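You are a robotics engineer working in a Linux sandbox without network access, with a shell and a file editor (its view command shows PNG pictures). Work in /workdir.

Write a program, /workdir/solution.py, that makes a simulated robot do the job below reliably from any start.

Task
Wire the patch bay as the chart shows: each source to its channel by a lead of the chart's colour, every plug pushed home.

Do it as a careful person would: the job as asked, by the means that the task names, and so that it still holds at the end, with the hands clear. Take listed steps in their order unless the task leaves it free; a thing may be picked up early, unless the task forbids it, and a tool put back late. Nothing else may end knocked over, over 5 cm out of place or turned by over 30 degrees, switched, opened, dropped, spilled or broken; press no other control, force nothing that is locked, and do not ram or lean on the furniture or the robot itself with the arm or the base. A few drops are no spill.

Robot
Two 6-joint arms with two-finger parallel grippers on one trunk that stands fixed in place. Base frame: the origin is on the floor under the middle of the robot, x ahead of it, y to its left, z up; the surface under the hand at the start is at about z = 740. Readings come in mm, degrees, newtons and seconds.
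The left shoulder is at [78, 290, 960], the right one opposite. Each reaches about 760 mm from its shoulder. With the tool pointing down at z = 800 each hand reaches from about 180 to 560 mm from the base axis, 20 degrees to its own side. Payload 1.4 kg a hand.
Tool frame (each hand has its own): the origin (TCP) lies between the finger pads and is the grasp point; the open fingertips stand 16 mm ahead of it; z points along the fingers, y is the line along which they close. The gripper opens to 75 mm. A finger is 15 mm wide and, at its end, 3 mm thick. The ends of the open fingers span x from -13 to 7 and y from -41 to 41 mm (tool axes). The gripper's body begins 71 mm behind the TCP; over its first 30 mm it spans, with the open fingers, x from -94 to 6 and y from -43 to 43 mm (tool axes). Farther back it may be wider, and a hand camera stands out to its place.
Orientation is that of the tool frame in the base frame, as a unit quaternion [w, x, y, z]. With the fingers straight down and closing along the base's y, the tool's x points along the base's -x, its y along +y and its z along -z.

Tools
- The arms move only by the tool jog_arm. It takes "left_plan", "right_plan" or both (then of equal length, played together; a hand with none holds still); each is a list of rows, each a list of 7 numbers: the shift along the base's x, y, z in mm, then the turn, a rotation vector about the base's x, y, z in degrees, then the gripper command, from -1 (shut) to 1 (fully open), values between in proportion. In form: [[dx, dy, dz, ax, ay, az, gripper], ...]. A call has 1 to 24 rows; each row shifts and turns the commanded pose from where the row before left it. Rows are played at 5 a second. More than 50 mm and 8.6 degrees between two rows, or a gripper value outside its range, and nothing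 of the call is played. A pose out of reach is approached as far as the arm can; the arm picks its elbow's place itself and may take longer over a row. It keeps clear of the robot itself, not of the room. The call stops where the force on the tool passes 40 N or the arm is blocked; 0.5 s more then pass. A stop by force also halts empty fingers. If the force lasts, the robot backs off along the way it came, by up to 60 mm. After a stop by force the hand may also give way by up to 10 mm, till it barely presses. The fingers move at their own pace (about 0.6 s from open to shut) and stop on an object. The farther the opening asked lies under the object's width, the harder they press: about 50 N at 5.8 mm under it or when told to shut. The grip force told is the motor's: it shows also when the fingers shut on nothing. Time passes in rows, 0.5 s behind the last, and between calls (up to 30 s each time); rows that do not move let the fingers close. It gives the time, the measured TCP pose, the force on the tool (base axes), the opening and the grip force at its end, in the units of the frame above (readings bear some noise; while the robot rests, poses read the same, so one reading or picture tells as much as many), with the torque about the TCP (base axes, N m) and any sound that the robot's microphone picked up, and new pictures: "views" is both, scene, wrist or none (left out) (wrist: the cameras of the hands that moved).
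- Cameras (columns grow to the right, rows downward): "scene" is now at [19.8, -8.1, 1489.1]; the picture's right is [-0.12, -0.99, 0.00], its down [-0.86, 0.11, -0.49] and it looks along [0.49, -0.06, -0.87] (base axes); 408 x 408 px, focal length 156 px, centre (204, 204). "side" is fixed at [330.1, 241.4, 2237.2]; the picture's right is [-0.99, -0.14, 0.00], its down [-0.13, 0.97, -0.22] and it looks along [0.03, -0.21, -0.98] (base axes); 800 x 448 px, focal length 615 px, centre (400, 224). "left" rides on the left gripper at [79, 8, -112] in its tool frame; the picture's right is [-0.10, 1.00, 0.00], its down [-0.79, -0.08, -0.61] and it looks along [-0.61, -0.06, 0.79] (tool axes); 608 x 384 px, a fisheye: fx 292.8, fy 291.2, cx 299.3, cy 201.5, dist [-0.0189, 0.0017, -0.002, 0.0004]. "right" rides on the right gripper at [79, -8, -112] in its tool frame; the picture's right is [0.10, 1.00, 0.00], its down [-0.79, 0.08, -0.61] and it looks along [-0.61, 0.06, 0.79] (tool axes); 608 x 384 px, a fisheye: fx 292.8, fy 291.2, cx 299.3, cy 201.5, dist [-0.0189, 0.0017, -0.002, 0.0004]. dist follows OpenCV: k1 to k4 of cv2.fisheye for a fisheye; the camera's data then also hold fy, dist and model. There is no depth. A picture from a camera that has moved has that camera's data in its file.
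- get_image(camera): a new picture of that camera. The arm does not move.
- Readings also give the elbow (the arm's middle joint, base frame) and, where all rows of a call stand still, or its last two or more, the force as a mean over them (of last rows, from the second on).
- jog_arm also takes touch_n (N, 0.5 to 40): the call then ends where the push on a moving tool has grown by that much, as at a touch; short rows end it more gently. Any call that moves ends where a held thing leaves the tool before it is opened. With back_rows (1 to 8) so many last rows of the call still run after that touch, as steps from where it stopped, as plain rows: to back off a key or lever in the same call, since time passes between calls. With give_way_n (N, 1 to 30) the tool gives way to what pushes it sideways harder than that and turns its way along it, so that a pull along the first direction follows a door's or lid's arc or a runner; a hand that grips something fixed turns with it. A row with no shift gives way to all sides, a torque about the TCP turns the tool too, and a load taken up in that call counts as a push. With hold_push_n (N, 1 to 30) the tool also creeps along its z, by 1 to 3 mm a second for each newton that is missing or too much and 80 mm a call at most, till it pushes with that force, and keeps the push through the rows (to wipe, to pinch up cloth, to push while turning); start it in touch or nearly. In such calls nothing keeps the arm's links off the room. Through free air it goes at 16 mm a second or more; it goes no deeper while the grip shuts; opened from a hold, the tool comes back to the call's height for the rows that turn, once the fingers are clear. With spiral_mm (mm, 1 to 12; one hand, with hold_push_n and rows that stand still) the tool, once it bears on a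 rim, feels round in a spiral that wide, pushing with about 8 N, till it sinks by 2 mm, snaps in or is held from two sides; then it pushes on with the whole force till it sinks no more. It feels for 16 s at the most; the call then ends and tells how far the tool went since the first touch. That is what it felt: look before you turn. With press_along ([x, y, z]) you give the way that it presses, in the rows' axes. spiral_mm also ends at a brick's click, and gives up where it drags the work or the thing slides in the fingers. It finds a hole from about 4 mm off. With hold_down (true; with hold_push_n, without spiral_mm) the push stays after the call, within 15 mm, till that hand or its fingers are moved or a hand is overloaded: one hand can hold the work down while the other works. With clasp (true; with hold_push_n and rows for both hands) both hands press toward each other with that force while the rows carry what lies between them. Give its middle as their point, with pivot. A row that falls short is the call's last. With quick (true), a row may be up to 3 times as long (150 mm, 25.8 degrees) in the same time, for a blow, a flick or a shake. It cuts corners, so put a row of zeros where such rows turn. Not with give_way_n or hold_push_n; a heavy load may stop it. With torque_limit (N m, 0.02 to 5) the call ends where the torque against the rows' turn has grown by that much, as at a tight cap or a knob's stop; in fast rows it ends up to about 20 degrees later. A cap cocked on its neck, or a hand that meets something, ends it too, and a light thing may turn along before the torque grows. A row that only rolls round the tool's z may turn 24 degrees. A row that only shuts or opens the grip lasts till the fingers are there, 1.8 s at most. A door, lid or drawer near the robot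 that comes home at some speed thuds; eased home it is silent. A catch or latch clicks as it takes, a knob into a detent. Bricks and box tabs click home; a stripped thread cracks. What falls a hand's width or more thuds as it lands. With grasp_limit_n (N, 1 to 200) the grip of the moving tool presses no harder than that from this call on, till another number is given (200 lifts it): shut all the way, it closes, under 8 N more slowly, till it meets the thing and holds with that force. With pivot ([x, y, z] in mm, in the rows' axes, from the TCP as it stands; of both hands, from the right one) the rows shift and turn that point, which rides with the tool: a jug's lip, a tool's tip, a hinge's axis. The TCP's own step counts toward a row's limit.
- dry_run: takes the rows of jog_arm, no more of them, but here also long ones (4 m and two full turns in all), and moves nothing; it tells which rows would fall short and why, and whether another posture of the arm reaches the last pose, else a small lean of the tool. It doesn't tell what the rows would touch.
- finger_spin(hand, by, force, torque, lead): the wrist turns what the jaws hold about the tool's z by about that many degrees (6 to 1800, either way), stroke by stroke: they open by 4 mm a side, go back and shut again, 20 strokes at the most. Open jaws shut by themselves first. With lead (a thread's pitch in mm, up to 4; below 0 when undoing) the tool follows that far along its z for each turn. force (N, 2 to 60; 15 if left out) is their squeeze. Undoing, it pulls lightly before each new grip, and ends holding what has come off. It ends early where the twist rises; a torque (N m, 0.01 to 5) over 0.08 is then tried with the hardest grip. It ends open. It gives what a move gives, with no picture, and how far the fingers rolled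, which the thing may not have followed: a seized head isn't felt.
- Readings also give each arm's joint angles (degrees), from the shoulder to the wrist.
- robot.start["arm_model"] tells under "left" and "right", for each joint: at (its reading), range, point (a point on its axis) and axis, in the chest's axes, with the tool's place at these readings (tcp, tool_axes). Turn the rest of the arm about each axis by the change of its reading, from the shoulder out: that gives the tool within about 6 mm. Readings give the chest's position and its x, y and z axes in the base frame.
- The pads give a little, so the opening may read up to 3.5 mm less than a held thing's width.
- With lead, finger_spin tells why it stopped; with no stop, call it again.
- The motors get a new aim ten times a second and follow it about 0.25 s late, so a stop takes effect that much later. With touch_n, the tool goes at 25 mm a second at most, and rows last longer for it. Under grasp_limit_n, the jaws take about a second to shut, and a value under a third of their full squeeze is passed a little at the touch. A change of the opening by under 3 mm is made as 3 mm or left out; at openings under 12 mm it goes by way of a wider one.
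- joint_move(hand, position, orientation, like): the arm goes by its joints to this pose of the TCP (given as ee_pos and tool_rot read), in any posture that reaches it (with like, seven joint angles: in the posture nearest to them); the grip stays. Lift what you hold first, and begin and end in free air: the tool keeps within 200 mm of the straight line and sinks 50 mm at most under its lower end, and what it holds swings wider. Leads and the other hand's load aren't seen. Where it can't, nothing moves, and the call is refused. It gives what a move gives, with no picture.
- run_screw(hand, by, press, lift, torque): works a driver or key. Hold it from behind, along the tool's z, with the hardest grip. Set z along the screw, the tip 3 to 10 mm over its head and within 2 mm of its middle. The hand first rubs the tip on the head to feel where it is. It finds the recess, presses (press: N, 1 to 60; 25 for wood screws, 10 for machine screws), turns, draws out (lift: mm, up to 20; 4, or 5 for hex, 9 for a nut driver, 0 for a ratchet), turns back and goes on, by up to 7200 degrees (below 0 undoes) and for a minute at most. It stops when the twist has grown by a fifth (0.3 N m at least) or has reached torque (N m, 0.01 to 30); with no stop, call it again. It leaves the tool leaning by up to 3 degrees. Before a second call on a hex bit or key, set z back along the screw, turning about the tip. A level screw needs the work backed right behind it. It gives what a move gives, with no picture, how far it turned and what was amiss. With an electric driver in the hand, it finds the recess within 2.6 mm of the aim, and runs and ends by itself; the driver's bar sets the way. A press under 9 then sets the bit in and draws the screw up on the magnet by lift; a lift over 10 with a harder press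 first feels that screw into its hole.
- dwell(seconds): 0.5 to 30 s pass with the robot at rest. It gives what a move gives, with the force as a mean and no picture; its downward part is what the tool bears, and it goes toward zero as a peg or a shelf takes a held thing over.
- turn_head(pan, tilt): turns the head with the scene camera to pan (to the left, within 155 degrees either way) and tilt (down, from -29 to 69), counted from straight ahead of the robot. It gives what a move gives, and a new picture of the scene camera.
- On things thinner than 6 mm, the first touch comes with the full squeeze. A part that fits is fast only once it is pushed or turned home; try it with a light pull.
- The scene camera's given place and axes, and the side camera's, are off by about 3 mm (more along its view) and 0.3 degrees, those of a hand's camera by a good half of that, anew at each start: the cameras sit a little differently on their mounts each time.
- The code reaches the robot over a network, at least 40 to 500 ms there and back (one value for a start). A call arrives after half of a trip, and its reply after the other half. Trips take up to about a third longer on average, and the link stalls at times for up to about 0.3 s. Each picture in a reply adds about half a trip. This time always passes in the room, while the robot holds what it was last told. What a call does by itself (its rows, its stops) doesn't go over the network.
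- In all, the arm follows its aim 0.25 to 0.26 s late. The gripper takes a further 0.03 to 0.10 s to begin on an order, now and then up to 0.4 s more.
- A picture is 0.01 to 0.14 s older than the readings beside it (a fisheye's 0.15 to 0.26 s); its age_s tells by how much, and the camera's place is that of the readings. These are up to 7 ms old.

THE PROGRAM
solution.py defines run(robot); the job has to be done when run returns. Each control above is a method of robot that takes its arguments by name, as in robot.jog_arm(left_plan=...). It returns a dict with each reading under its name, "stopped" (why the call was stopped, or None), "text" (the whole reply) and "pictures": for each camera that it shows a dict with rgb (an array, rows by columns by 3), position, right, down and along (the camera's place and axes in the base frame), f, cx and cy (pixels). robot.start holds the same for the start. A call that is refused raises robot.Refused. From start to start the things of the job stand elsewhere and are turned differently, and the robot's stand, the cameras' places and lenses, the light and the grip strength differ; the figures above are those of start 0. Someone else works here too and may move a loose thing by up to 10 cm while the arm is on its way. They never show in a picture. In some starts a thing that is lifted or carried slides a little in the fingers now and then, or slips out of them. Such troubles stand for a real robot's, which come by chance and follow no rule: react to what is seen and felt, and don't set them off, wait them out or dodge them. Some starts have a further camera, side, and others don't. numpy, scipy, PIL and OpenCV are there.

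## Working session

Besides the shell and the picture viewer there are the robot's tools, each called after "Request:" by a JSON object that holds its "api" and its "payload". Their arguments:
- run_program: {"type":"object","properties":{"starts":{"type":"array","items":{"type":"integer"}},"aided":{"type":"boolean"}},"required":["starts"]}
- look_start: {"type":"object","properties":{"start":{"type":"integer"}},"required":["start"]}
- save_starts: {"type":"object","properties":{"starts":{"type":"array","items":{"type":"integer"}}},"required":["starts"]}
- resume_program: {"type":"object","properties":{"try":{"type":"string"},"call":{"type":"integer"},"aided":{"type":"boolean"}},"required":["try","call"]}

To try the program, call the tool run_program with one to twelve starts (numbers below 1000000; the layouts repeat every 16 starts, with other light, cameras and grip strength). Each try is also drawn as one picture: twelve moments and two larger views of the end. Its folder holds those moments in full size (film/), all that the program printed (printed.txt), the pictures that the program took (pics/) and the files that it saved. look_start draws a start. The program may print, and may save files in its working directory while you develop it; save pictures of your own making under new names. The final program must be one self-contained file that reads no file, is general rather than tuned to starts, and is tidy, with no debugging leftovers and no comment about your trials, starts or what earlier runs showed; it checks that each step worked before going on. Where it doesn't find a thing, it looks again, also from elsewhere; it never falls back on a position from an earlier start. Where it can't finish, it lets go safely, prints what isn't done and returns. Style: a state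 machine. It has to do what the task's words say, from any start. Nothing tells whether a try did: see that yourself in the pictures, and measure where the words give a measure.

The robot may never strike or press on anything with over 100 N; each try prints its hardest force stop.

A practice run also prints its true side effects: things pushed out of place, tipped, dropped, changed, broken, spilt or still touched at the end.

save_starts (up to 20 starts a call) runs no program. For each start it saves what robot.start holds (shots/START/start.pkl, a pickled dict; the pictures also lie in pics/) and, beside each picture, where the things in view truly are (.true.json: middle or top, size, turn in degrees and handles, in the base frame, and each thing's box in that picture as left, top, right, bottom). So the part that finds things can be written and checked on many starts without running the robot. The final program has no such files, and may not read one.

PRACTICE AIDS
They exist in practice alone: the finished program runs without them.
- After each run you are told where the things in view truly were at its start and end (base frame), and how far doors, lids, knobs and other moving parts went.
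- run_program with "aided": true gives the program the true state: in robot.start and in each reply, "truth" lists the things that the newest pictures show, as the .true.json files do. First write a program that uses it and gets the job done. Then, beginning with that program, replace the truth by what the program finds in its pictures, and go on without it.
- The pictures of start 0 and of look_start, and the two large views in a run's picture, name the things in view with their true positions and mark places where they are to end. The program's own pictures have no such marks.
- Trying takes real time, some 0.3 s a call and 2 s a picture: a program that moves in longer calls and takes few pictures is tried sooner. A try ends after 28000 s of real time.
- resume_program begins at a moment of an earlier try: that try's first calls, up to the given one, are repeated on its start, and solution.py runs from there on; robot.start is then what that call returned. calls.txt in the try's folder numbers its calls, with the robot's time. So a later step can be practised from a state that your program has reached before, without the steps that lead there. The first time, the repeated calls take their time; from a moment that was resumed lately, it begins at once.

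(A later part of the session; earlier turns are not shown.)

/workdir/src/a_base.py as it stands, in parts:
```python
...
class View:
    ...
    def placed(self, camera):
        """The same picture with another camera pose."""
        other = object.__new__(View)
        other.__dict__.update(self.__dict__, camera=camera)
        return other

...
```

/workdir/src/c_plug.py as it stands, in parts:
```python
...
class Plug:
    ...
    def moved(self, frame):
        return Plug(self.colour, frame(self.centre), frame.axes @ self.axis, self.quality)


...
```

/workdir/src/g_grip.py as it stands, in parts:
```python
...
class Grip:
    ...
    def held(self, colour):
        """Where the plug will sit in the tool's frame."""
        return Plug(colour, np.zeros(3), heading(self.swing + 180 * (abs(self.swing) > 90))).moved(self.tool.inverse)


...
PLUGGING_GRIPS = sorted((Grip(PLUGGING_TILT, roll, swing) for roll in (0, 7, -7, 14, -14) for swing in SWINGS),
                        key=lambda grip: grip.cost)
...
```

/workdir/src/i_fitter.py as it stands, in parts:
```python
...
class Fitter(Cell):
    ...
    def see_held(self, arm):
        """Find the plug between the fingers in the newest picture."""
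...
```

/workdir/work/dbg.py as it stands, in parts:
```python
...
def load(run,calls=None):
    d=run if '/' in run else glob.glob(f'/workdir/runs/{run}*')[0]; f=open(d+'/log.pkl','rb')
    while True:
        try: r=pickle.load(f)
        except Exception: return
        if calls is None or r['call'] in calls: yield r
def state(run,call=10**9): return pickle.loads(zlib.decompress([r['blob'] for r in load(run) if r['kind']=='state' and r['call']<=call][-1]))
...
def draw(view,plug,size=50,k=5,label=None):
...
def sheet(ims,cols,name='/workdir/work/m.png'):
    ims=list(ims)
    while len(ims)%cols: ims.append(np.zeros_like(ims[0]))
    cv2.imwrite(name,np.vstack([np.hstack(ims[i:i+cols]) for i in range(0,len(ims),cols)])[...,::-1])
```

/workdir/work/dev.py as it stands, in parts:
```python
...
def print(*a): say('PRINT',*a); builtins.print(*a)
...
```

```bash
cd /workdir && cat src/e_table.py src/f_chart.py src/g_grip.py
```

```text
# ---------------------------------------------------------------------------
# What lies on the table
# ---------------------------------------------------------------------------

def bay_hides(bay, eye, points):
    """Which points lie in, or from the eye behind, the bay and the plugs that stand out of it."""
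    eye, points = bay.inverse(eye), bay.inverse(points)
    hidden = np.zeros(points.shape[:-1], bool)
    for low, high in (((0, -BAY_LENGTH / 2, -10), (400, BAY_LENGTH / 2, BAY_HEIGHT)),
                      ((-2 * PLUG_HALF, JACKS[-1, 1], ROW_HEIGHTS[1]), (0, JACKS[0, 1], ROW_HEIGHTS[0]))):
        ends = (np.array([low, high]) - eye) / (points - eye + 1e-6)[..., None, :]
        hidden |= ends.min(-2).max(-1) < np.minimum(ends.max(-2).min(-1), 1)
    return hidden


def table_shows(view, bay, points, slant=60.0):
    """Which points of the table the picture shows, and steeply enough."""
    steep = unit(view.camera.origin - points)[..., 2] > np.cos(np.radians(slant))
    return steep & view.clear(view.project(points)) & ~bay_hides(bay, view.camera.origin, points)


def tint(view, colour):
    """How clearly each pixel has a lead's colour rather than the table's, from 0 to 1."""
    if "tint " + colour not in view.layers:
        layer = view.layer(colour)
        small = np.clip(cv2.resize(layer, None, fx=0.25, fy=0.25, interpolation=cv2.INTER_AREA) * 255, 12, 255)
        table = cv2.resize(cv2.medianBlur(small.astype(np.uint8), 21), layer.shape[::-1]) / np.float32(255)
        view.layers["tint " + colour] = np.clip((layer - table - 0.03) / 0.25, 0, 1)
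    return view.layers["tint " + colour]


def strands(view, colour):
    """How clearly each pixel belongs to something narrow of a lead's colour, from 0 to 1."""
    if "strands " + colour not in view.layers:
        layer = view.layer(colour)
        around = cv2.medianBlur(np.clip(layer * 160 + 100, 0, 255).astype(np.uint8), 19) / np.float32(160) - 100 / 160
        contrast = np.minimum(layer - around - 0.02, 2 * layer + 0.25 * (colour == "blue"))
        view.layers["strands " + colour] = np.clip(contrast / 0.22, 0, 1) * view.layers["clear"]
    return view.layers["strands " + colour]


def lying_plug(view, guess, search=None):
    """Fit a plug that lies on the table."""
    return fit_plug(view, guess, np.cross(UP, guess.axis), (8, 8, 0.3, 15, 3), search)


def boot_evidence(view, plug):
    """Above zero if the black boot and the cord show behind the plug rather than before it."""
    def darkest(sense):
        points = plug.centre + sense * np.outer([20.5, 23, 25.5], plug.axis)
        return np.log(sample(view.layer("grey"), view.project(points)).mean() + 10)

    def cord(sense):
        points = (plug.centre - 2 * UP + sense * np.array([33, 37, 41, 45])[:, None, None] * plug.axis
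                  + np.outer(np.arange(-5, 6), np.cross(UP, plug.axis)))
        return sample(strands(view, plug.colour), view.project(points)).max(1).mean()

    return darkest(1) - darkest(-1) + 1.5 * (cord(-1) - cord(1))


def find_plugs(view, bay, slant=60.0):
    """The plugs that a picture shows lying on the table."""
    step, eye = 1.5, view.camera.origin
    reach = (eye[2] - TABLE_Z) * np.tan(np.radians(slant))
    xs, ys = np.arange(max(eye[0] - reach, 200), min(eye[0] + reach, 800), step), eye[1] + np.arange(-reach, reach, step)
    grid = np.stack(np.meshgrid(xs, ys, TABLE_Z + PLUG_RADIUS), -1)[:, :, 0]
    uv, shown = view.project(grid), table_shows(view, bay, grid, slant)
    x, y = np.meshgrid(*[np.arange(-18, 19) * step] * 2)
    yaws, plugs = np.arange(0, 180, 15), []
    for colour in COLOURS:
        image, scores = sample(tint(view, colour), uv) * shown, []
        for c, s, _ in map(heading, yaws):
            along, across = np.abs(c * x + s * y), np.abs(c * y - s * x)
            body, ends = (along < 15) & (across < 5.5), (along > 19) & (along < 26) & (across < 6)
            scores.append(cv2.filter2D(image, -1, body / body.sum() - 0.3 * ends / ends.sum()))
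        score, best = np.max(scores, 0), np.argmax(scores, 0)
        for _ in range(12):
            at = np.unravel_index(score.argmax(), score.shape)
            if score[at] < 0.45:
                break
            plug = Plug(colour, grid[at], heading(yaws[best[at]]))
            plug = lying_plug(view, plug)
            evidence = boot_evidence(view, plug)
            plug = lying_plug(view, Plug(colour, plug.centre, plug.axis * np.sign(evidence)))
            offset = grid - grid[at]
            along = offset @ heading(yaws[best[at]])
            score[(np.abs(along) < 26) & (np.sum(offset ** 2, -1) - along ** 2 < 11 ** 2)] = 0
            whole = table_shows(view, bay, plug.centre + np.outer([-20, 20], plug.axis), slant + 3).all()
            if whole and plug.quality > 0.6 and abs(evidence) > 0.25 and not any(plug.gap(other) < 10 for other in plugs):
                plugs.append(plug)
    return plugs


def trace_cord(view, plug):
    """Follow a plug's cord over the table, as far as a cord is long."""
    step, bends = 9.0, np.arange(-36, 37, 6.0)
    own = strands(view, plug.colour)
    cover = 0.4 * np.max([strands(view, colour) for colour in COLOURS] + [1 - view.layers["clear"]], 0)
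    image = cv2.GaussianBlur(np.maximum(own, cover), (0, 0), 0.7)
    paths, yaws, scores = plug.boot[None, None], np.array([plug.yaw + 180]), np.zeros(1)
    for count in range(int(CORD_LENGTH / step)):
        yaws = yaws[:, None] + bends
        stride = step * np.stack([np.cos(np.radians(yaws)), np.sin(np.radians(yaws)), 0 * yaws - 0.18 * (count < 3)], -1)
        points = paths[:, None, None, -1] + stride[:, :, None] * np.array([[0.33], [0.67], [1.0]])
        gains = sample(image, view.project(points)).mean(-1) - 0.25 * (bends / 36) ** 2
        scores, ends = (scores[:, None] + gains).ravel(), points[:, :, -1].reshape(-1, 3)
        order = np.argsort(-scores)[:400]
        _, distinct = np.unique(np.column_stack([ends[order, :2] // 3, yaws.ravel()[order] // 12]), axis=0, return_index=True)
        keep = order[np.sort(distinct)[:60]]
        paths = np.concatenate([paths[keep // len(bends)], ends[keep, None]], 1)
        yaws, scores = yaws.ravel()[keep], scores[keep]
    return paths[0], sample(own, view.project(paths[0]))


class Lead:
    """A lead on the table: one plug or both, and points along its cord."""

    def __init__(self, plugs, cord, slant):
        self.plugs, self.cord, self.slant = plugs, cord, slant
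        self.colour = plugs[0].colour

    @property
    def points(self):
        return np.vstack([self.cord] + [np.linspace(plug.boot, plug.tip, 9) for plug in self.plugs])


def find_leads(view, bay):
    """The leads in a picture; a plug whose cord doesn't lead to another makes a lead by itself."""
    plugs = find_plugs(view, bay)
    traces = [trace_cord(view, plug) for plug in plugs]

    def miss(a, b):
        path, strength = traces[a]
        return np.linalg.norm(path[-3:] - plugs[b].boot, axis=1).min() + 60 * max(0.6 - strength.mean(), 0)

    def slant(members):
        return max(np.degrees(np.arccos(unit(view.camera.origin - plug.centre)[2])) for plug in members)

    pairs = sorted((min(miss(a, b), miss(b, a)), a, b) for a, b in itertools.combinations(range(len(plugs)), 2)
                   if plugs[a].colour == plugs[b].colour)
    leads, free = [], set(range(len(plugs)))
    for distance, a, b in pairs:
        if distance < 32 and {a, b} <= free:
            free -= {a, b}
            members = [plugs[a], plugs[b]]
            leads.append(Lead(members, traces[a if miss(a, b) < miss(b, a) else b][0], slant(members)))
    for a in free:
        path, strength = traces[a]
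        seen = np.argmax(np.cumsum(strength - 0.5)) + 1
        if seen >= 3:
            leads.append(Lead([plugs[a]], path[:seen], slant([plugs[a]])))
    return leads


class TableTop:
    """Where the table has been seen to be, as a grid in the base frame."""

    STEP = 8.0
    CORNER = np.array([150.0, -900.0])

    def __init__(self):
        x, y = np.meshgrid(np.arange(90), np.arange(225), indexing="ij")
        self.cells = np.stack([*(self.CORNER[:, None, None] + self.STEP * np.array([x, y])), 0 * x + TABLE_Z], -1)
        self.seen = np.zeros(x.shape, np.uint8)
        self.depth = np.zeros(x.shape)

    def note(self, view, bay):
        shown = table_shows(view, bay, self.cells, 55.0)
        if shown.sum() < 100:
            return
        rgb = sample(cv2.GaussianBlur(view.rgb.astype(np.float32), (0, 0), 1.5), view.project(self.cells))
        warmth = (rgb[..., 0] - rgb[..., 2]) / (rgb.sum(-1) + 30)
        near = shown & (np.linalg.norm(self.cells - bay([0, 0, 0]), axis=-1) < 400) & (bay.inverse(self.cells)[..., 0] > -150)
        if near.sum() >= 50:
            self.seen |= shown & (warmth > 0.5 * np.median(warmth[near]))
        whole = cv2.morphologyEx(cv2.morphologyEx(self.seen, cv2.MORPH_OPEN, np.ones((3, 3))), cv2.MORPH_CLOSE, np.ones((7, 7)))
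        _, parts, sizes, _ = cv2.connectedComponentsWithStats(whole)
        if len(sizes) > 1:
            top = np.zeros_like(whole)
            cv2.fillConvexPoly(top, cv2.convexHull(cv2.findNonZero(np.uint8(parts == 1 + sizes[1:, 4].argmax()))), 1)
            self.depth = cv2.distanceTransform(np.pad(top, 1), cv2.DIST_L2, 3)[1:-1, 1:-1] * self.STEP

    def margin(self, points):
        """How far points lie inside the table's edge."""
        index = np.clip(np.round((points[..., :2] - self.CORNER) / self.STEP).astype(int), 0, np.array(self.seen.shape) - 1)
        return self.depth[index[..., 0], index[..., 1]]


# ---------------------------------------------------------------------------
# The chart
# ---------------------------------------------------------------------------

def dot_rows(dots, weights):
    """Straight, evenly spaced rows of one dot a column, best first, each from left to right."""
    rows = []
    for a, b in itertools.permutations(dots, 2):
        span = b - a
        pitch = np.linalg.norm(span) / (COLUMNS - 1)
        if pitch < 20 or span[0] < 4 * abs(span[1]):
            continue
        along, across = ((dots - a) @ np.array([unit(span), unit(span)[::-1] * [1, -1]]).T).T
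        places = np.arange(COLUMNS)[:, None]
        for bow in (-0.024, -0.012, 0.0, 0.012, 0.024):
            distance = np.hypot(along - pitch * (places + bow * places * (COLUMNS - 1 - places)), 2 * across)
            if distance.min(1).max() < 0.2 * pitch:
                rows.append((weights[distance.argmin(1)].min(), tuple(distance.argmin(1))))
    return [dots[list(row)] for _, row in sorted(set(rows), reverse=True)]


def read_chart(view, bay):
    """The chart's connections as (source jack, channel jack, colour), or None if it can't be read."""
    y, z = np.meshgrid(np.arange(400, -400, -1.25), np.arange(480, 80, -1.25))
    uv = view.project(bay(np.stack([0 * y + 200, y, z], -1)))
    light = sample(view.rgb.max(-1).astype(np.float32), uv)
    paper = cv2.GaussianBlur(cv2.dilate(light, np.ones((21, 21))), (0, 0), 5) + 10
    solid = cv2.GaussianBlur(cv2.erode(1 - light / paper, cv2.getStructuringElement(cv2.MORPH_ELLIPSE, (5, 5))), (0, 0), 1.5)
    spot = (solid - cv2.GaussianBlur(solid, (0, 0), 6)) * view.clear(uv)
    rows, columns = np.nonzero((spot == cv2.dilate(spot, np.ones((11, 11)))) & (spot > 0.15))
    order = np.argsort(-spot[rows, columns])[:70]
    dots = np.column_stack([columns, rows])[order].astype(float)
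    tints = [sample(np.clip(view.layer(colour) / 0.3, 0, 1), uv) for colour in COLOURS]
    shares = np.linspace(0.15, 0.85, 24)[:, None]
    for upper, lower in itertools.permutations(dot_rows(dots, spot[rows, columns][order])[:4], 2):
        if np.min(lower[:, 1] - upper[:, 1]) < 20:
            continue
        lines = upper[:, None, None] + shares * (lower[None, :, None] - upper[:, None, None])
        inked = np.array([sample(image, lines) for image in tints])
        own = inked.mean(-1)
        score = np.minimum(inked.max(0).mean(-1), 1.5 * own.max(0))
        sources, channels = linear_sum_assignment(-score)
        if score[sources, channels].min() > 0.6:
            return [(int(source), COLUMNS + int(channel), COLOURS[own[:, source, channel].argmax()])
                    for source, channel in zip(sources, channels)]
    return None


# ---------------------------------------------------------------------------
# Grips, and the room that a hand needs
# ---------------------------------------------------------------------------

PLUGGING_TILT = 42.0                # the hand leans back over the cord, so that it can push
FINGER_ENDS = np.array([(x, y, 16.0) for x in (-13, 7) for y in (-10, 10)])
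HAND = np.array(
    [(x, side * half, z) for side in (-1, 0, 1) for z, half, front, back in (
        (16, 17, -13, 7), (-15, 26, -42, 7), (-48, 38, -73, 7), (-71, 45, -94, 6), (-110, 52, -94, 6), (-200, 52, -94, 0))
     for x in np.linspace(front, back, 4)]
    + [(x, y, z) for x in (40, 75, 103) for y in (-32, 0, 32) for z in (-135, -95)], float)


class Grip:
    """How the hand stands to a plug that lies on the table; with a swing, the plug turns as the fingers shut."""

    def __init__(self, tilt, roll, swing):
        self.tilt, self.roll, self.swing = tilt, roll, swing
        self.askew = abs(wrap(2 * swing) / 2)
        self.opening = 14 + 14 / np.cos(np.radians(self.askew)) + 20 * np.tan(np.radians(self.askew))
        self.cost = (roll / 12) ** 2 + (self.askew / 18) ** 2
        axes = attitude(swing, tilt, roll)
        depth = ((FINGER_ENDS @ axes.T)[:, 2].min() + PLUG_RADIUS) / np.cos(np.radians(roll))
        ahead = np.array([9, 3, 7]) @ np.cos(np.radians([90 - tilt, tilt, swing]))
        self.tool = Frame(-turn([0, 0, swing]) @ turn([roll, 0, 0]) @ [ahead, 0, depth], axes)

    def on(self, plug):
        return Frame(plug.centre, turn([0, 0, plug.yaw])) @ self.tool

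    def held(self, colour):
        """Where the plug will sit in the tool's frame."""
        return Plug(colour, np.zeros(3), heading(self.swing + 180 * (abs(self.swing) > 90))).moved(self.tool.inverse)


SWINGS = (0, 10, -10, 20, -20, 30, -30)
PLUGGING_GRIPS = sorted((Grip(PLUGGING_TILT, roll, swing) for roll in (0, 7, -7, 14, -14) for swing in SWINGS),
                        key=lambda grip: grip.cost)
PLAIN_GRIPS = sorted((Grip(tilt, roll, wrap(swing + flip)) for tilt in (20, 5, 35) for flip in (0, 180)
                      for roll in (0, 10, -10, 20, -20, 30, -30) for swing in SWINGS + (40, -40)), key=lambda grip: grip.cost)


def pose_for(held, goal):
    """The tool pose that brings a held plug to a goal, with the fingers side by side."""
    def axes(axis, side):
        side = unit(side - axis * (side @ axis))
        return np.column_stack([axis, side, np.cross(axis, side)])

    rotation = max((axes(goal.axis, sense * np.cross(UP, goal.axis)) @ axes(held.axis, np.array([0.0, 1, 0])).T
                    for sense in (1, -1)), key=lambda rotation: -rotation[2, 2])
    return Frame(goal.centre - rotation @ held.centre, rotation)


def hanging_tip(held, axes):
    """Where, from the TCP, the tip of a held lead's other plug hangs."""
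    radius, leaving = 35.0, -axes @ held.axis
    rise = np.arcsin(leaving[2])
    drop = CORD_LENGTH + radius * (np.cos(rise) - np.pi / 2 - rise) + BOOT_LENGTH + 2 * PLUG_HALF + PIN_LENGTH
    return axes @ held.boot + radius * (1 + leaving[2]) * unit(leaving * [1, 1, 0]) - drop * UP


def cord_between(first, second, count=28):
    """Points along a cord that joins two plugs in one bow; None if they are too far apart."""
    t = np.linspace(0, 1, count)[:, None]
    for handle in range(210, 49, -10):
        inner = [(plug.boot - handle * plug.axis) * [1, 1, 0] + TABLE_Z * UP for plug in (first, second)]
        curve = (1 - t) ** 3 * first.boot + 3 * t * (1 - t) * ((1 - t) * inner[0] + t * inner[1]) + t ** 3 * second.boot
        if np.linalg.norm(np.diff(curve, axis=0), axis=1).sum() < CORD_LENGTH:
            return curve
    return None


def box_clearance(points, boxes):
    """How far points keep from boxes (pairs of corners); below zero inside."""
    beyond = np.maximum(boxes[:, 0] - points[..., None, :], points[..., None, :] - boxes[:, 1])
    return np.where(beyond.max(-1) > 0, np.linalg.norm(np.maximum(beyond, 0), axis=-1), beyond.max(-1)).min(-1)


def finger_clearance(plug, grip, points):
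    """How far points on the table keep from the place where the open fingers come down."""
    local = (points - plug.centre) @ turn([0, 0, plug.yaw + grip.swing])
    half = grip.opening / 2 + 4
    return box_clearance(local, np.array([[[-18, -half, -50], [12, half, 50]]])).min(initial=99.0)
```

```bash
cd /workdir && cat src/h_cell.py src/i_fitter.py
```

```text
# ---------------------------------------------------------------------------
# The work place: both arms, and what they have seen of it
# ---------------------------------------------------------------------------

class Cell:
    """Moves the arms about without hitting anything and keeps track of the bay."""

    SAFE_Z = TABLE_Z + 165.0
    TRUNK = np.array([[[-200.0, -150.0, 0.0], [145.0, 150.0, 1500.0]]])
    # Camera places in the bay's frame, where along the front each looks, and the hand's roll.
    BAY_VIEWS = {
        "right": (((-200, -130, 165), -110, 0), ((-230, -270, 220), -40, 12), ((-250, 40, 300), -70, -12),
                  ((-200, 90, 165), 100, 0)),
        "left": (((-230, 320, 220), 80, -12), ((-230, 370, 180), 60, 8), ((-250, 210, 300), 130, 12),
                 ((-200, 150, 165), 110, 0))}

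    def __init__(self, robot):
        self.left, self.right = Arm(robot, "left"), Arm(robot, "right")
        self.arms = (self.right, self.left)
        self.panel = Panel()
        self.bay = Frame([480.0, -100.0, TABLE_Z], np.eye(3))
        self.aside = set()
        self.top = TableTop()
        self.leads = []             # what lies on the table
        self.filled = {}            # the colour of the plug in each jack that has one

    def other(self, arm):
        return self.left if arm is self.right else self.right

    def obstacles(self, jacks=()):
        """Boxes, in the bay's frame, round the bay, the chart, the plugs in their jacks and those to come."""
        boxes = [((0, -BAY_LENGTH / 2, -20), (BAY_DEPTH, BAY_LENGTH / 2, BAY_HEIGHT)),
                 ((125, -218, -20), (380, 240, 170)), ((180, -218, -20), (380, 240, 345))]
        return np.array(boxes + [((-62, y - 8, -20), (0, y + 8, z + 8)) for _, y, z in JACKS[[*self.filled, *jacks]]], float)

    def hand_clearance(self, pose, jacks=()):
        """How far a hand in a pose keeps from the obstacles and from the robot's trunk."""
        points = pose(HAND)
        return min(box_clearance(self.bay.inverse(points), self.obstacles(jacks)).min(),
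                   box_clearance(points, self.TRUNK).min())

    def travel(self, arm, pose, height=SAFE_Z, alone=True, **options):
        """Go to a pose over the top of things, and round the front of the chart."""
        if alone:
            self.step_aside(self.other(arm))
        self.aside.discard(arm.hand)

        def exit_from(end):
            x, y, z = end.origin
            limit = self.bay([-40, 0, 0])[0]
            return [Frame([stop, y, max(z, height)], end.axes) for stop in ([x, limit] if x > limit else [x])]

        near = np.linalg.norm((pose.origin - arm.pose.origin)[:2]) < 60
        stops = exit_from(arm.pose)[:1] + exit_from(pose)[:1] if near else exit_from(arm.pose) + exit_from(pose)[::-1]
        arm.move(*stops, pose, **options)

    @staticmethod
    def rest_pose(arm):
        return Frame([300, arm.side * 480, 1010], attitude(arm.side * 15, 15))

    def step_aside(self, arm):
        if arm.hand not in self.aside:
            self.travel(arm, self.rest_pose(arm), alone=False, rest=0)
            self.aside.add(arm.hand)

    @staticmethod
    def gaze(camera, target, roll=0.0):
        """A tool pose that puts the camera at a place and shows the target just clear of the fingertips."""
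        ray = np.asarray(target, float) - camera
        axes = attitude(yaw_of(ray), np.degrees(np.arctan2(np.hypot(*ray[:2]), -ray[2])) - 17.0, roll)
        return Frame(camera - axes @ [79.0, 0.0, -112.0], axes)

    def look_from(self, arm, pose):
        """A picture from a pose, with the fingers shut; None if the pose is out of reach."""
        if arm.solve(pose) is None:
            return None
        self.travel(arm, pose, look=True, opening=1.0)
        return arm.view

    def find_bay(self):
        """Look for the bay's front from several places until both its ends show."""
        for arm, y, z in ((self.right, -130, 980), (self.right, -250, 1020), (self.left, 60, 1000), (self.right, -60, 900)):
            view = self.look_from(arm, self.gaze(np.array([215.0, y, z]), [480, y, TABLE_Z + 40]))
            if view is None:
                continue
            guesses = self.panel.search(view, Frame([480, y, TABLE_Z], np.eye(3)), range(-120, 121, 15),
                                        range(-20, 21, 5), (-5, -2.5, 0, 2.5, 5), (42, 240))
            bay, agreeing = self.panel.best_fit(view, guesses[:6])
            columns = np.round([patch[1] / JACK_PITCH - 0.5 for patch in self.panel.patches])[agreeing]
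            if len(agreeing) >= 12 and columns.min() <= 0 and columns.max() >= COLUMNS - 1:
                self.bay = upright(bay)
                return
        raise Setback("the patch bay wasn't found")

    def calibrate(self):
        """Look at the bay from many poses, to learn its front and the arms' true joint angles."""
        sightings, views = [], []
        for arm in self.arms:
            for camera, along, roll in self.BAY_VIEWS[arm.hand]:
                view = self.look_from(arm, self.gaze(self.bay(camera), self.bay([0, along, 50]), roll))
                if view is None:
                    continue
                guesses = self.panel.search(view, self.bay, range(-30, 31, 15), (-6, -3, 0, 3, 6), (-4, -2, 0, 2, 4), (42, 60))
                bay, agreeing = self.panel.best_fit(view, guesses[:4])
                if len(agreeing) >= 8:
                    sightings.append((arm, arm.joints - arm.offsets, arm.pose.inverse @ bay))
                    views.append((view, bay))
        if min(sum(sighting[0] is arm for sighting in sightings) for arm in self.arms) < 2:
            raise Setback("the bay's front showed in too few pictures")
        self.bay, misses = calibrate(self.arms, sightings, self.bay)
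        if np.median(misses) > 8 or np.sum(misses > 20) > 1:
            raise Setback("the pictures of the bay disagree")
        self.panel.learn([pair for pair, miss in zip(views, misses) if miss < 20])
        return misses

    def chart_views(self):
        for arm, camera in ((self.right, (-170, -20, 400)), (self.right, (-130, -110, 370)), (self.left, (-150, 190, 400))):
            view = self.look_from(arm, self.gaze(self.bay(camera), self.bay([200, 0, 260])))
            if view is not None:
                yield view

    def survey(self, point, arm=None, height=310.0):
        """Look at the table round a point, as steeply from above as an arm allows, and note what lies there."""
        arms = sorted(self.arms, key=lambda other: (other is not arm, -other.side * point[1]))
        for arm, share, tilt in itertools.product(arms, (0.0, 0.5, 1.0), range(-10, 31, 5)):
            yaw = share * arm.radial(point)
            camera = point * [1, 1, 0] + (TABLE_Z + height) * UP - height * np.tan(np.radians(tilt + 15)) * heading(yaw)
            axes = attitude(yaw, tilt)
            pose = Frame(camera - axes @ [79.0, 0.0, -112.0], axes)
            if self.hand_clearance(pose) > 30 and self.look_from(arm, pose) is not None:
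                self.note(arm.view)
                return

    def note(self, view):
        """Bring the list of leads up to date with a picture."""
        def among(plug, lead):
            return lead.colour == plug.colour and any(plug.gap(other) < 28 for other in lead.plugs)

        def missing(plug):
            around = plug.centre + 35 * np.array([heading(yaw) for yaw in range(0, 360, 45)])
            return table_shows(view, self.bay, around, 48.0).all() and not any(among(plug, lead) for lead in seen)

        self.top.note(view, self.bay)
        seen = [lead for lead in find_leads(view, self.bay) if lead.slant < 52]
        self.leads = [lead for lead in self.leads if not any(map(missing, lead.plugs))]
        for lead in seen:
            same = [old for old in self.leads if old not in seen and any(among(plug, old) for plug in lead.plugs)]
            if not any(len(old.plugs) > len(lead.plugs) or old.slant + 12 < lead.slant > 40 for old in same):
                self.leads = [old for old in self.leads if old not in same] + [lead]


# ---------------------------------------------------------------------------
# Handling the leads
# ---------------------------------------------------------------------------

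class Fitter(Cell):
    """Picks plugs up, carries and lays their leads, and pushes them into the jacks."""

    LANE = -125.0                   # bay x along which a hanging lead is carried
    HOME_DEPTH = 27.0               # a pin that is in deeper than this has passed the jack's spring
    FORCES = (14.0, 19.0, 23.0, 27.0, 31.0)
    HOLD_FORCE = 28.0
    NUDGES = ((0, 0), (0, 0), (0, 2.5), (0, -2.5), (2.5, 0), (-2.5, 0))

    def __init__(self, robot):
        super().__init__(robot)
        self.seen_bay = self.bay    # as the working hand's last picture shows it
        self.bias = {"left": np.zeros(3), "right": np.zeros(3)}
        self.seating = []           # the forces at which plugs went home

    # -- picking up and putting down

    @staticmethod
    def hover(pose):
        return pose.nudged(45 * UP + 10 * np.cross(pose.axes[:, 1], UP))

    def pick(self, arm, plug, grip):
        """Take a plug from the table and lift it a little."""
        self.travel(arm, self.hover(grip.on(plug)), look=True, opening=grip.opening)
        for reach in (18, 9, 9):
            found = fit_plug(arm.view, plug, np.cross(UP, plug.axis), (14, 14, 1.2, 14, 1.5),
                             (np.arange(-reach, reach + 1, 3), np.arange(-reach, reach + 1, 1.5), (0,), (-14, -7, 0, 7, 14), (0,)))
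            if found.quality < 0.55:
                raise Setback(f"the {plug.colour} plug isn't where it was")
            surprise, plug = found.gap(plug) + abs(wrap(found.yaw - plug.yaw)), found
            if surprise < 18:
                break
            arm.move(self.hover(grip.on(plug)), look=True)
        pose = grip.on(plug)
        arm.settle(pose.nudged(15 * UP), -UP, run=10, rest=0)
        arm.move(pose.nudged(-4 * UP), speed=12, rest=0)
        arm.grip(0.0)
        if grip.askew and arm.width > 13.2:
            arm.grip(arm.width + 8)
            arm.grip(0.0)
        if not 10.0 < arm.width < 14.5:
            arm.grip(grip.opening)
            raise Setback(f"the fingers didn't close on the {plug.colour} plug alone")
        arm.gripped = arm.held = grip.held(plug.colour)
        arm.move(pose.nudged(40 * UP), speed=20, rest=0)

    def see_held(self, arm):
        """Find the plug between the fingers in the newest picture."""
        view = arm.view.placed(arm.mount)
        found = fit_plug(view, arm.gripped, np.array([0.0, 1.0, 0.0]), (5, 3, 3, 0.7, 7),
                         ((-6, 0, 6), np.arange(-4, 5), np.arange(-7, 8), (0,), np.arange(-15, 16, 3)))
        if arm.width < 9 or found.quality < 0.45:
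            raise Setback(f"the {found.colour} plug doesn't show between the fingers")
        arm.held = found

    def put_down(self, arm, spot):
        """Set the held plug on the table and let go."""
        pose = pose_for(arm.held, spot)
        arm.move(pose.nudged(40 * UP), pose.nudged(-4 * UP), speed=20, rest=0)
        arm.held = None
        arm.grip(30.0)
        arm.move(pose.nudged(45 * UP), speed=25, rest=0)

    # -- carrying

    @staticmethod
    def hanging(arm, held, point, height, axes=None):
        """A pose in which the lead's other plug hangs with its tip at a height over a point, or None."""
        radial = arm.radial(point)
        for axes in ([] if axes is None else [axes]) + [attitude(radial, tilt) for tilt in (55, 42, 68, 30)]:
            pose = Frame(point * [1, 1, 0] + (TABLE_Z + height) * UP - hanging_tip(held, axes), axes)
            if arm.room(pose) > 0:
                return pose
        return None

    def carry(self, arm, start, goal):
        """Lift the held lead clear of the table and take it round the bay to hang over a point."""
        def beside(point):
            x, y, _ = self.bay.inverse(point)
            return np.array([min(x, 20), y if x < -40 else np.sign(y) * max(abs(y), BAY_LENGTH / 2 + 80), 0])

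        first, last = beside(start), self.bay.inverse(goal)
        corners = [first, [min(self.LANE, first[0]), first[1], 0], [self.LANE, last[1], 0]]
        if abs(first[1] - last[1]) < 60:
            corners = [first]
        corners = self.bay(corners + [last])
        poses = [arm.pose.nudged(max(TABLE_Z + 130 - arm.pose.origin[2], 0) * UP)]
        for a, b in zip(corners, corners[1:]):
            for point in np.linspace(a, b, int(np.linalg.norm(b - a) / 70) + 2)[:-1]:
                poses += [pose for pose in (self.hanging(arm, arm.held, point, height) for height in (60, 40, 20, -10)) if pose][:1]
        end = self.hanging(arm, arm.held, goal, 25)
        if end is None:
            raise Setback(f"the {arm.hand} arm can't lift the lead there")
        arm.move(*poses, end, speed=30, rest=5)

    @staticmethod
    def touchdown(landing):
        return landing.tip + 20 * landing.axis

    def lay(self, arm, landing, cord, end, **options):
        """Lower a hanging lead so that its other plug comes to lie at the landing; then go to a pose."""
        run = np.concatenate([[0], np.cumsum(np.linalg.norm(np.diff(cord[::-1], axis=0), axis=1))])
        stops = [(landing.tip - 25 * landing.axis, -15)]
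        stops += [(cord[::-1][np.searchsorted(run, length)], -61 - length) for length in (35, 80, 125)]
        first, last, poses = angles_of(arm.pose.axes), angles_of(end.axes), []
        for share, (point, height) in zip((0.0, 0.3, 0.6, 0.9), stops):
            poses.append(self.hanging(arm, arm.held, point, height, attitude(*(first + share * (last - first)))))
        arm.move(*filter(None, poses), end, speed=18, **options)

    # -- plugging in

    def over_jack(self, held, jack):
        """The pose from which the hand looks at the jack before it goes down to it."""
        plug = jack_plug(self.bay, jack, held.colour, -28)
        return pose_for(held, plug).nudged((TABLE_Z + 135 - plug.centre[2]) * UP)

    def see_bay(self, arm, anew=False):
        """Find the bay in the newest picture."""
        bay, agreeing = (None, ()) if anew else self.panel.fit(arm.view, self.seen_bay)
        if len(agreeing) < 12:
            bay = self.panel.locate(arm.view, self.bay if anew else self.seen_bay)
        if bay is None:
            raise Setback("the bay's front doesn't show")
        self.seen_bay = bay
        if anew and gap(upright(bay), self.bay)[0] > 12:
            self.bay = upright(bay)

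    def tip_place(self, arm, jack):
        """Where the held plug's tip is from the jack's mouth, in the bay's axes."""
        self.see_bay(arm)
        self.see_held(arm)
        return self.seen_bay.inverse(arm.pose(arm.held.tip)) - JACKS[jack]

    def at_jack(self, arm, jack, depth, offset=np.zeros(3)):
        return pose_for(arm.held, jack_plug(self.seen_bay, jack, arm.held.colour, depth)).nudged(self.seen_bay.axes @ offset)

    def enter(self, arm, jack):
        """From over a jack, bring the pin into its mouth."""
        self.see_bay(arm, anew=True)
        self.see_held(arm)
        lower = self.at_jack(arm, jack, -24)
        arm.move(lower.nudged((arm.pose.origin[2] - lower.origin[2]) * UP), lower, speed=20, rest=0)
        for nudge in self.NUDGES:
            offset = self.bias[arm.hand] + [0, *nudge]
            for _ in range(5):
                arm.settle(self.at_jack(arm, jack, -6, offset), self.seen_bay.axes[:, 0], look=True)
                miss = self.tip_place(arm, jack) - offset - [-6, 0, 0]
                askew = np.linalg.norm(np.cross(arm.pose.axes @ arm.held.axis, self.seen_bay.axes[:, 0]))
                if np.hypot(*miss[1:]) < 1.3 and abs(miss[0]) < 4 and askew < 0.04:
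                    break
            inward = self.seen_bay.axes[:, 0]
            arm.play([arm.aim + step * arm.way(inward) for step in np.linspace(0, 10 - miss[0], 5)[1:]], rest=0)
            arm.press(6.0 * inward, arm.pose(arm.held.tip), advance=7, look=True)
            place = self.tip_place(arm, jack)
            if place[0] > 6:
                self.bias[arm.hand] += 0.4 * (np.clip(place, -3, 3) * [0, 1, 1] - self.bias[arm.hand])
                return
            arm.relax(rest=0)
        raise Setback(f"the plug didn't find {jack_name(jack)}")

    def hold_pose(self, arm, jack, beside):
        """A pose in which a hand can press on the bay's top while the other is in the pose `beside`, or None."""
        bones, options = self.other(arm).skeleton(beside), []
        for y, yaw, tilt in itertools.product(np.linspace(-190, 190, 20), (-90, -65, -40), (10, 25, 40)):
            away = arm.side * (y - JACKS[jack, 1])
            if away > 0:
                options.append((abs(away - 110) / 100 + tilt / 60 + (yaw + 90) / 100, y, arm.side * yaw, tilt))
        for _, y, yaw, tilt in sorted(options):
            axes = self.bay.axes @ attitude(yaw, tilt)
            pose = Frame(self.bay([BAY_DEPTH / 2, y, BAY_HEIGHT]) - axes @ [0, 0, 17], axes)
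            if (arm.room(pose) > 2 and arm.room(pose.nudged(45 * UP)) > 0
                    and np.linalg.norm(arm.skeleton(pose)[:, None] - bones, axis=-1).min() > 135):
                return pose
        return None

    def hold_bay(self, arm, jack):
        """Press on the bay's top, so that it stays put while the other hand pushes."""
        pose = self.hold_pose(arm, jack, self.other(arm).pose)
        if pose is None:
            raise Setback("no hand can hold the bay")
        self.aside.discard(arm.hand)
        arm.move(pose.nudged(self.bay.axes @ [-30, arm.side * 110, 90]), pose.nudged(40 * UP), opening=1.0, rest=0)
        arm.move(pose.nudged(-5 * UP), speed=15, rest=0)
        arm.press(-self.HOLD_FORCE * UP, arm.pose([0, 0, 17]), advance=1)

    def let_go_bay(self, arm):
        arm.relax(rest=0)
        arm.move(arm.pose.nudged(40 * UP), self.rest_pose(arm), rest=0)
        self.aside.add(arm.hand)

    def seat(self, arm, jack):
        """Push the entered plug home, step by step harder."""
        self.hold_bay(self.other(arm), jack)
        least = np.median(self.seating) - 4.5 if self.seating else 0.0
        for force in (force for force in self.FORCES if force > least):
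            arm.press(force * self.seen_bay.axes[:, 0], arm.pose(arm.held.tip), advance=3, rest=2, look=True)
            if self.tip_place(arm, jack)[0] > self.HOME_DEPTH:
                self.seating.append(force)
                break
        arm.relax()
        self.let_go_bay(self.other(arm))

    def release(self, arm):
        """Let go of a plug in its jack and draw back to look at it."""
        arm.held = None
        arm.grip(23.0)
        back = -self.seen_bay.axes[:, 0]
        arm.move(arm.pose.nudged(14 * UP + 5 * back), arm.pose.nudged(70 * UP + 20 * back), speed=20, look=True)

    def depth_seen(self, view, bay, jack, colour):
        """How deep a picture shows a plug in its jack, or None if it shows none there."""
        home = jack_plug(bay, jack, colour)
        found = fit_plug(view, home, bay.axes[:, 1], (12, 0.7, 0.7, 1.5, 1.5), (np.arange(-24, 3, 2), (0,), (0,), (0,), (0,)))
        return float(bay.inverse(found.tip)[0]) if found.quality > 0.55 else None
```

```bash
cd /workdir && cat work/dev.py work/mk.py work/dbg.py work/e11.py work/t28.py work/pics.py; ls runs | tail -30; du -sh runs
```

```text
# ===== development harness =====
import pickle,time,sys,types,base64,zlib,traceback,builtins
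np.set_printoptions(precision=1,suppress=True,linewidth=220)
_F=open('out.txt','w'); LOG=[]; CALL=[0]; NOW=[0.0]; _LF=open('log.pkl','wb')
def say(*a): _F.write('[%d %.0fs] '%(CALL[0],NOW[0])+' '.join(map(str,a))+'\n'); _F.flush()
def print(*a): say('PRINT',*a); builtins.print(*a)
_m=types.ModuleType('sol'); sys.modules['sol']=_m
def _pack(v):
    d=dict(v.__dict__); d['rgb']=cv2.imencode('.jpg',v.rgb,[cv2.IMWRITE_JPEG_QUALITY,97,cv2.IMWRITE_JPEG_SAMPLING_FACTOR,cv2.IMWRITE_JPEG_SAMPLING_FACTOR_444])[1].tobytes()
    d['layers']={'clear':cv2.imencode('.png',v.layers['clear'].astype(np.uint8))[1].tobytes()}; return d
def _unpack(v,d):
    v.__dict__.update(d); v.rgb=cv2.imdecode(np.frombuffer(d['rgb'],np.uint8),1); v.layers={'clear':cv2.imdecode(np.frombuffer(d['layers']['clear'],np.uint8),0).astype(np.float32)}
View.__getstate__=_pack; View.__setstate__=_unpack
Arm.__getstate__=lambda s:{k:v for k,v in s.__dict__.items() if k!='robot'}
for _k,_v in list(globals().items()):
    if isinstance(_v,type) and _v.__module__==__name__: _v.__module__='sol'; setattr(_m,_k,_v)
def record(kind,**k): pickle.dump(dict(k,kind=kind,call=CALL[0],t=NOW[0]),_LF); _LF.flush()
_take=Arm.take
def take(s,reply):
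    aim=s.aim; _take(s,reply); CALL[0]+=1; NOW[0]=reply['t']
    who=[f.name for f in traceback.extract_stack()[:-1] if f.name not in ('play','run','<module>','take','wrapped')][-4:]
    F=reply.get(s.hand+'_mean force',reply[s.hand+'_wrist_force'])
    extra=[l for l in reply['text'].split('\n') if l.split(':')[0] not in reply or 'sound' in l]
    pic=s.hand in reply['pictures']
    say(' ',s.hand[0],'/'.join(who),s.pose.origin,angles_of(s.pose.axes),'lag',aim-s.reading,'F',F,'w',s.width,'PIC'*pic,reply['stopped'] or '',extra or '')
    record('call',hand=s.hand,who=who,aim=aim,reading=s.reading,pose=s.pose,F=F,width=s.width,view=s.view if pic else None,mount=s.mount)
Arm.take=take
def snapshot(obj): record('state',blob=zlib.compress(pickle.dumps(obj)))

def _wrap(cls,name,f):
    old=getattr(cls,name)
    def wrapped(self,*a,**k):
        r=old(self,*a,**k); f(self,r,*a); return r
    setattr(cls,name,wrapped)
def hs(p):
    q=p.moved(PLUGGING_GRIPS[0].tool); return '%s pitch %.1f yaw %.1f q %.2f'%(q.centre,np.degrees(np.arcsin(q.axis[2])),q.yaw,p.quality)
def ls(l): return l.colour[0]+'/'.join('(%d,%d,%d)'%(*p.centre[:2],p.yaw) for p in l.plugs)
_wrap(Fitter,'tip_place',lambda s,r,arm,j:say('TIP',j,r,'held',hs(arm.held),'dir',100*(s.seen_bay.axes.T@arm.pose.axes@arm.held.axis)[1:],'bay',s.seen_bay([0,0,50]),'%.1f'%yaw_of(s.seen_bay.axes[:,0])))
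_wrap(Fitter,'pick',lambda s,r,arm,p,g:say('PICKED',p.colour,p.centre,round(p.yaw),(g.tilt,g.roll,g.swing),'w',arm.width,hs(arm.held)))
_wrap(Fitter,'depth_seen',lambda s,r,v,b,j,c:say('DEPTH',j,r))
_wrap(Cell,'note',lambda s,r,v:say('LEADS',' '.join(map(ls,s.leads))))
import sys,pickle,glob,base64
s=''.join(open(f).read() for f in sorted(glob.glob('/workdir/src/[a-y]_*.py')))
s+=open('/workdir/work/dev.py').read()
for f in sys.argv[1:]:
    if ':' in f:
        run,call=f.split(':'); exec(open('/workdir/work/dbg.py').read().replace('src=','_src=').replace('compile(src','compile(_src'))
        r=[r for r in load(run) if r['kind']=='state' and r['call']<=int(call)][-1]; print('resume at call',r['call'])
        s+='\nRESUME=%r\nCALL[0]=%d\n'%(base64.b64encode(r['blob']),r['call'])
    else: s+=open(f).read()
open('/workdir/solution.py','w').write(s)
import sys,pickle,glob,time,types,zlib,os
src=''.join(open(f).read() for f in sorted(glob.glob('/workdir/src/[a-y]_*.py')))
exec(compile(src,'sol','exec'))
np.set_printoptions(precision=2,suppress=True,linewidth=200)
_m=types.ModuleType('sol'); sys.modules['sol']=_m; _m.__dict__.update(globals())
def _unpack(v,d):
    v.__dict__.update(d); v.rgb=cv2.imdecode(np.frombuffer(d['rgb'],np.uint8),1); v.layers={'clear':cv2.imdecode(np.frombuffer(d['layers']['clear'],np.uint8),0).astype(np.float32)}
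View.__setstate__=_unpack
def load(run,calls=None):
    d=run if '/' in run else glob.glob(f'/workdir/runs/{run}*')[0]; f=open(d+'/log.pkl','rb')
    while True:
        try: r=pickle.load(f)
        except Exception: return
        if calls is None or r['call'] in calls: yield r
def state(run,call=10**9): return pickle.loads(zlib.decompress([r['blob'] for r in load(run) if r['kind']=='state' and r['call']<=call][-1]))
def qmat(q): return Rotation.from_quat([q[1],q[2],q[3],q[0]]).as_matrix()
def draw(view,plug,size=50,k=5,label=None):
    uv,n,w=plug_edges(view,plug.centre,plug.axis,14); c=np.round(view.project(plug.centre)).astype(int)
    big=cv2.copyMakeBorder(view.rgb,200,200,200,200,0); c=np.clip(c,-100,[700,480])
    im=cv2.resize(big[200+c[1]-size:200+c[1]+size,200+c[0]-size:200+c[0]+size],None,fx=k,fy=k,interpolation=cv2.INTER_CUBIC)
    im=(255*(im/255.)**0.7).astype(np.uint8)
    pin,_=outline(view.camera.origin,plug.centre,plug.axis,(17,47),(3.2,3.2),6)
    for p,ww in list(zip(uv,w))+[(p,-1) for p in view.project(pin)]:
        if ww: cv2.circle(im,tuple(np.round((p-c+size+0.5)*k-0.5).astype(int).tolist()),1,(0,255,0) if ww>0 else (255,0,255),-1)
    im=im[::-1,::-1].copy()
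    if label: cv2.putText(im,label,(3,14),0,0.5,(0,255,255),1)
    return im
def upright_pic(view,label='',k=1.0):
    im=cv2.resize(view.rgb[::-1,::-1],None,fx=k,fy=k,interpolation=cv2.INTER_AREA if k<1 else cv2.INTER_CUBIC); cv2.putText(im,str(label),(3,16),0,0.55,(0,255,255),2); return im
def sheet(ims,cols,name='/workdir/work/m.png'):
    ims=list(ims)
    while len(ims)%cols: ims.append(np.zeros_like(ims[0]))
    cv2.imwrite(name,np.vstack([np.hstack(ims[i:i+cols]) for i in range(0,len(ims),cols)])[...,::-1])
def best(c,arm,leads):
    o=[(g.cost,i,k,p,g) for i,l in enumerate(leads) for k,p in enumerate(l.plugs) for g in PLUGGING_GRIPS if arm.room(g.on(p))>2 and arm.room(c.hover(g.on(p)))>0 and c.hand_clearance(g.on(p))>5]
    o=min(o,key=lambda x:x[:3]); return leads[o[1]],o[3],o[4]
def plug_in(c,R,j,col,w):
    c.enter(R,j); c.hold_bay(c.left,j); out=[]
    for F,adv in ((8,7),(8,3),(11,1),(13,1),(15,1),(17,1),(19,1),(21,1),(23,1),(25,1),(28,1),(28,3),(28,6)):
        R.press(F*c.seen_bay.axes[:,0],R.pose(R.held.tip),advance=adv,wiggle=w if F>8 else 0,rest=2,look=True); d=c.tip_place(R,j)[0]
        tau=np.radians(R.aim-R.reading)*R.STIFFNESS; f=tau@R.way(c.seen_bay.axes[:,0])*np.pi/180*1000
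        out.append('%d+%d(%.0f):%.1f'%(F,adv,f,d))
        if d>28.5: break
    R.relax(); c.let_go_bay(c.left); c.release(R); c.see_bay(R); d=c.depth_seen(R.view,c.seen_bay,j,col); c.filled[j]=col
    say('RESULT',j,'wiggle',w,' '.join(out),'after',d)
def run(robot):
  try:
    c=Fitter(robot); c.find_bay(); c.calibrate(); say('cal',c.bay.origin,yaw_of(c.bay.axes[:,0])); R=c.right
    c.survey(c.bay([-90,60,0]),R); c.survey(c.bay([-50,20,0]),R); snapshot(c)
    lead,p,g=best(c,R,[l for l in c.leads if l.colour=='blue' and abs(c.bay.inverse(l.plugs[0].centre)[1])<190])
    c.pick(R,p,g); c.leads.remove(lead)
    land=Plug('blue',c.bay([-100,-80,7]),c.bay.axes@heading(-30)); cord=cord_between(jack_plug(c.bay,3,'blue'),land)
    c.carry(R,lead.points.mean(0),c.touchdown(land))
    c.lay(R,land,cord,c.over_jack(R.held,3),look=True); snapshot(c)
    plug_in(c,R,3,'blue',0); snapshot(c)
    c.survey(land.centre+[20,0,0],R)
    lead=min((l for l in c.leads if l.colour=='blue'),key=lambda l:l.plugs[0].gap(land)); q=lead.plugs[0]
    say('RESULT landing',c.bay.axes.T@(q.centre-land.centre),wrap(q.yaw-land.yaw))
    lead,p,g=best(c,R,[lead]); c.pick(R,p,g); c.leads.remove(lead)
    o=c.over_jack(R.held,14); R.move(R.pose.nudged((o.origin[2]-R.pose.origin[2])*UP),o,speed=25,look=True); snapshot(c)
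    plug_in(c,R,14,'blue',2.5); c.survey(c.bay([-90,0,0]),R); snapshot(c)
  except Exception: say('RESULT',traceback.format_exc()[-400:])
exec(open('/workdir/work/dbg.py').read())
run='013_start6'; c=state(run); R=c.right; ims=[]
for r in load(run,(14,18,21,23,25,28,31,33)):
    if r['kind']=='call' and r['view'] is not None:
        if r['call']==14:
            ps=find_plugs(r['view'],c.bay,75); p=min(ps,key=lambda p:np.linalg.norm(p.centre-r['pose'].origin)); ims.append(draw(r['view'],p,50,4,'14')); print(p.centre,p.yaw); continue
        if r['call']==33:
            bay=c.panel.locate(r['view'],c.bay); d=c.depth_seen(r['view'],bay,15,'red'); print('depth',d); ims.append(draw(r['view'],jack_plug(bay,15,'red',d or 30),50,4,'33')); continue
        R.view=r['view']; R.width=12; c.see_held(R); q=R.held.moved(PLUGGING_GRIPS[0].tool)
        lab='%d %s p%.1f q%.2f'%(r['call'],np.round(q.centre,1),np.degrees(np.arcsin(q.axis[2])),q.quality); print(lab)
        ims.append(draw(r['view'].placed(R.mount),R.held,40,5,lab))
sheet(ims,4)
exec(open('/workdir/work/dbg.py').read())
# run cols scale calls...
C=set()
for a in sys.argv[4:]: C|=set(range(int(a.split('-')[0]),int(a.split('-')[-1])+1))
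sheet([upright_pic(r['view'],'%d %s %s'%(r['call'],r['hand'][0],r['who'][-2:][0]),float(sys.argv[3])) for r in load(sys.argv[1],C) if r['kind']=='call' and r['view'] is not None],int(sys.argv[2]))
011_start11
011_start12
011_start13
011_start2
011_start3
011_start4
011_start5
011_start7
011_start8
011_start9
012_start0
012_start3
012_start6
013_start0
013_start10
013_start3
013_start6
013_start9
014_start0
014_start1
014_start10
014_start11
014_start12
014_start13
014_start2
014_start3
014_start4
014_start6
014_start7
014_start9
926M	runs
```

```bash
cd /workdir && cat > work/t30.py <<'EOF'
exec(open('/workdir/work/dbg.py').read())
ims=[]
for run,calls in (('014_start12',(23,25,30,50,56)),('014_start2',(24,26,30,40,45)),('014_start0',(24,30,59,62,66))):
    c=state(run); R=c.right
    recs=[r for r in load(run) if r['kind']=='call' and r['view'] is not None and r['hand']=='right']
    for call in calls:
        r=min(recs,key=lambda r:abs(r['call']-call))
        R.view=r['view']; R.width=12; R.gripped=PLUGGING_GRIPS[0].held('blue')
        try: c.see_held(R)
        except Setback: pass
        q=R.held.moved(PLUGGING_GRIPS[0].tool) if R.held else None
        lab='%s:%d %s p%.0f q%.2f'%(run[9:],r['call'],np.round(q.centre,0),np.degrees(np.arcsin(q.axis[2])),q.quality); print(lab,r['width'])
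        ims.append(draw(r['view'].placed(R.mount),R.held,45,4,lab))
sheet(ims,5)
EOF
python3 work/t30.py
```

```text
12:23 [13.  1.  2.] p-9 q0.64 11.8
12:25 [16.  1.  1.] p-8 q0.65 11.8
12:31 [21.  1.  1.] p-5 q0.70 11.9
12:49 [15.  1. -3.] p-3 q0.58 12.0
12:56 [16.  2. -2.] p3 q0.67 11.9
2:24 [15. -0. -0.] p-12 q0.70 11.8
2:26 [13.  1. -2.] p-4 q0.62 11.8
2:29 [22.  1. -2.] p-8 q0.70 11.8
2:40 [19.  1. -0.] p-5 q0.66 12.2
2:45 [4. 1. 0.] p9 q0.71 12.2
0:23 [-2. -0.  0.] p-1 q0.69 12.4
0:28 [-4. -0.  1.] p-1 q0.72 12.4
0:59 [ 1. -1.  0.] p-2 q0.60 12.2
0:62 [ 2. -0.  1.] p-5 q0.59 12.4
0:66 [11. -0. -1.] p-6 q0.59 11.9
```

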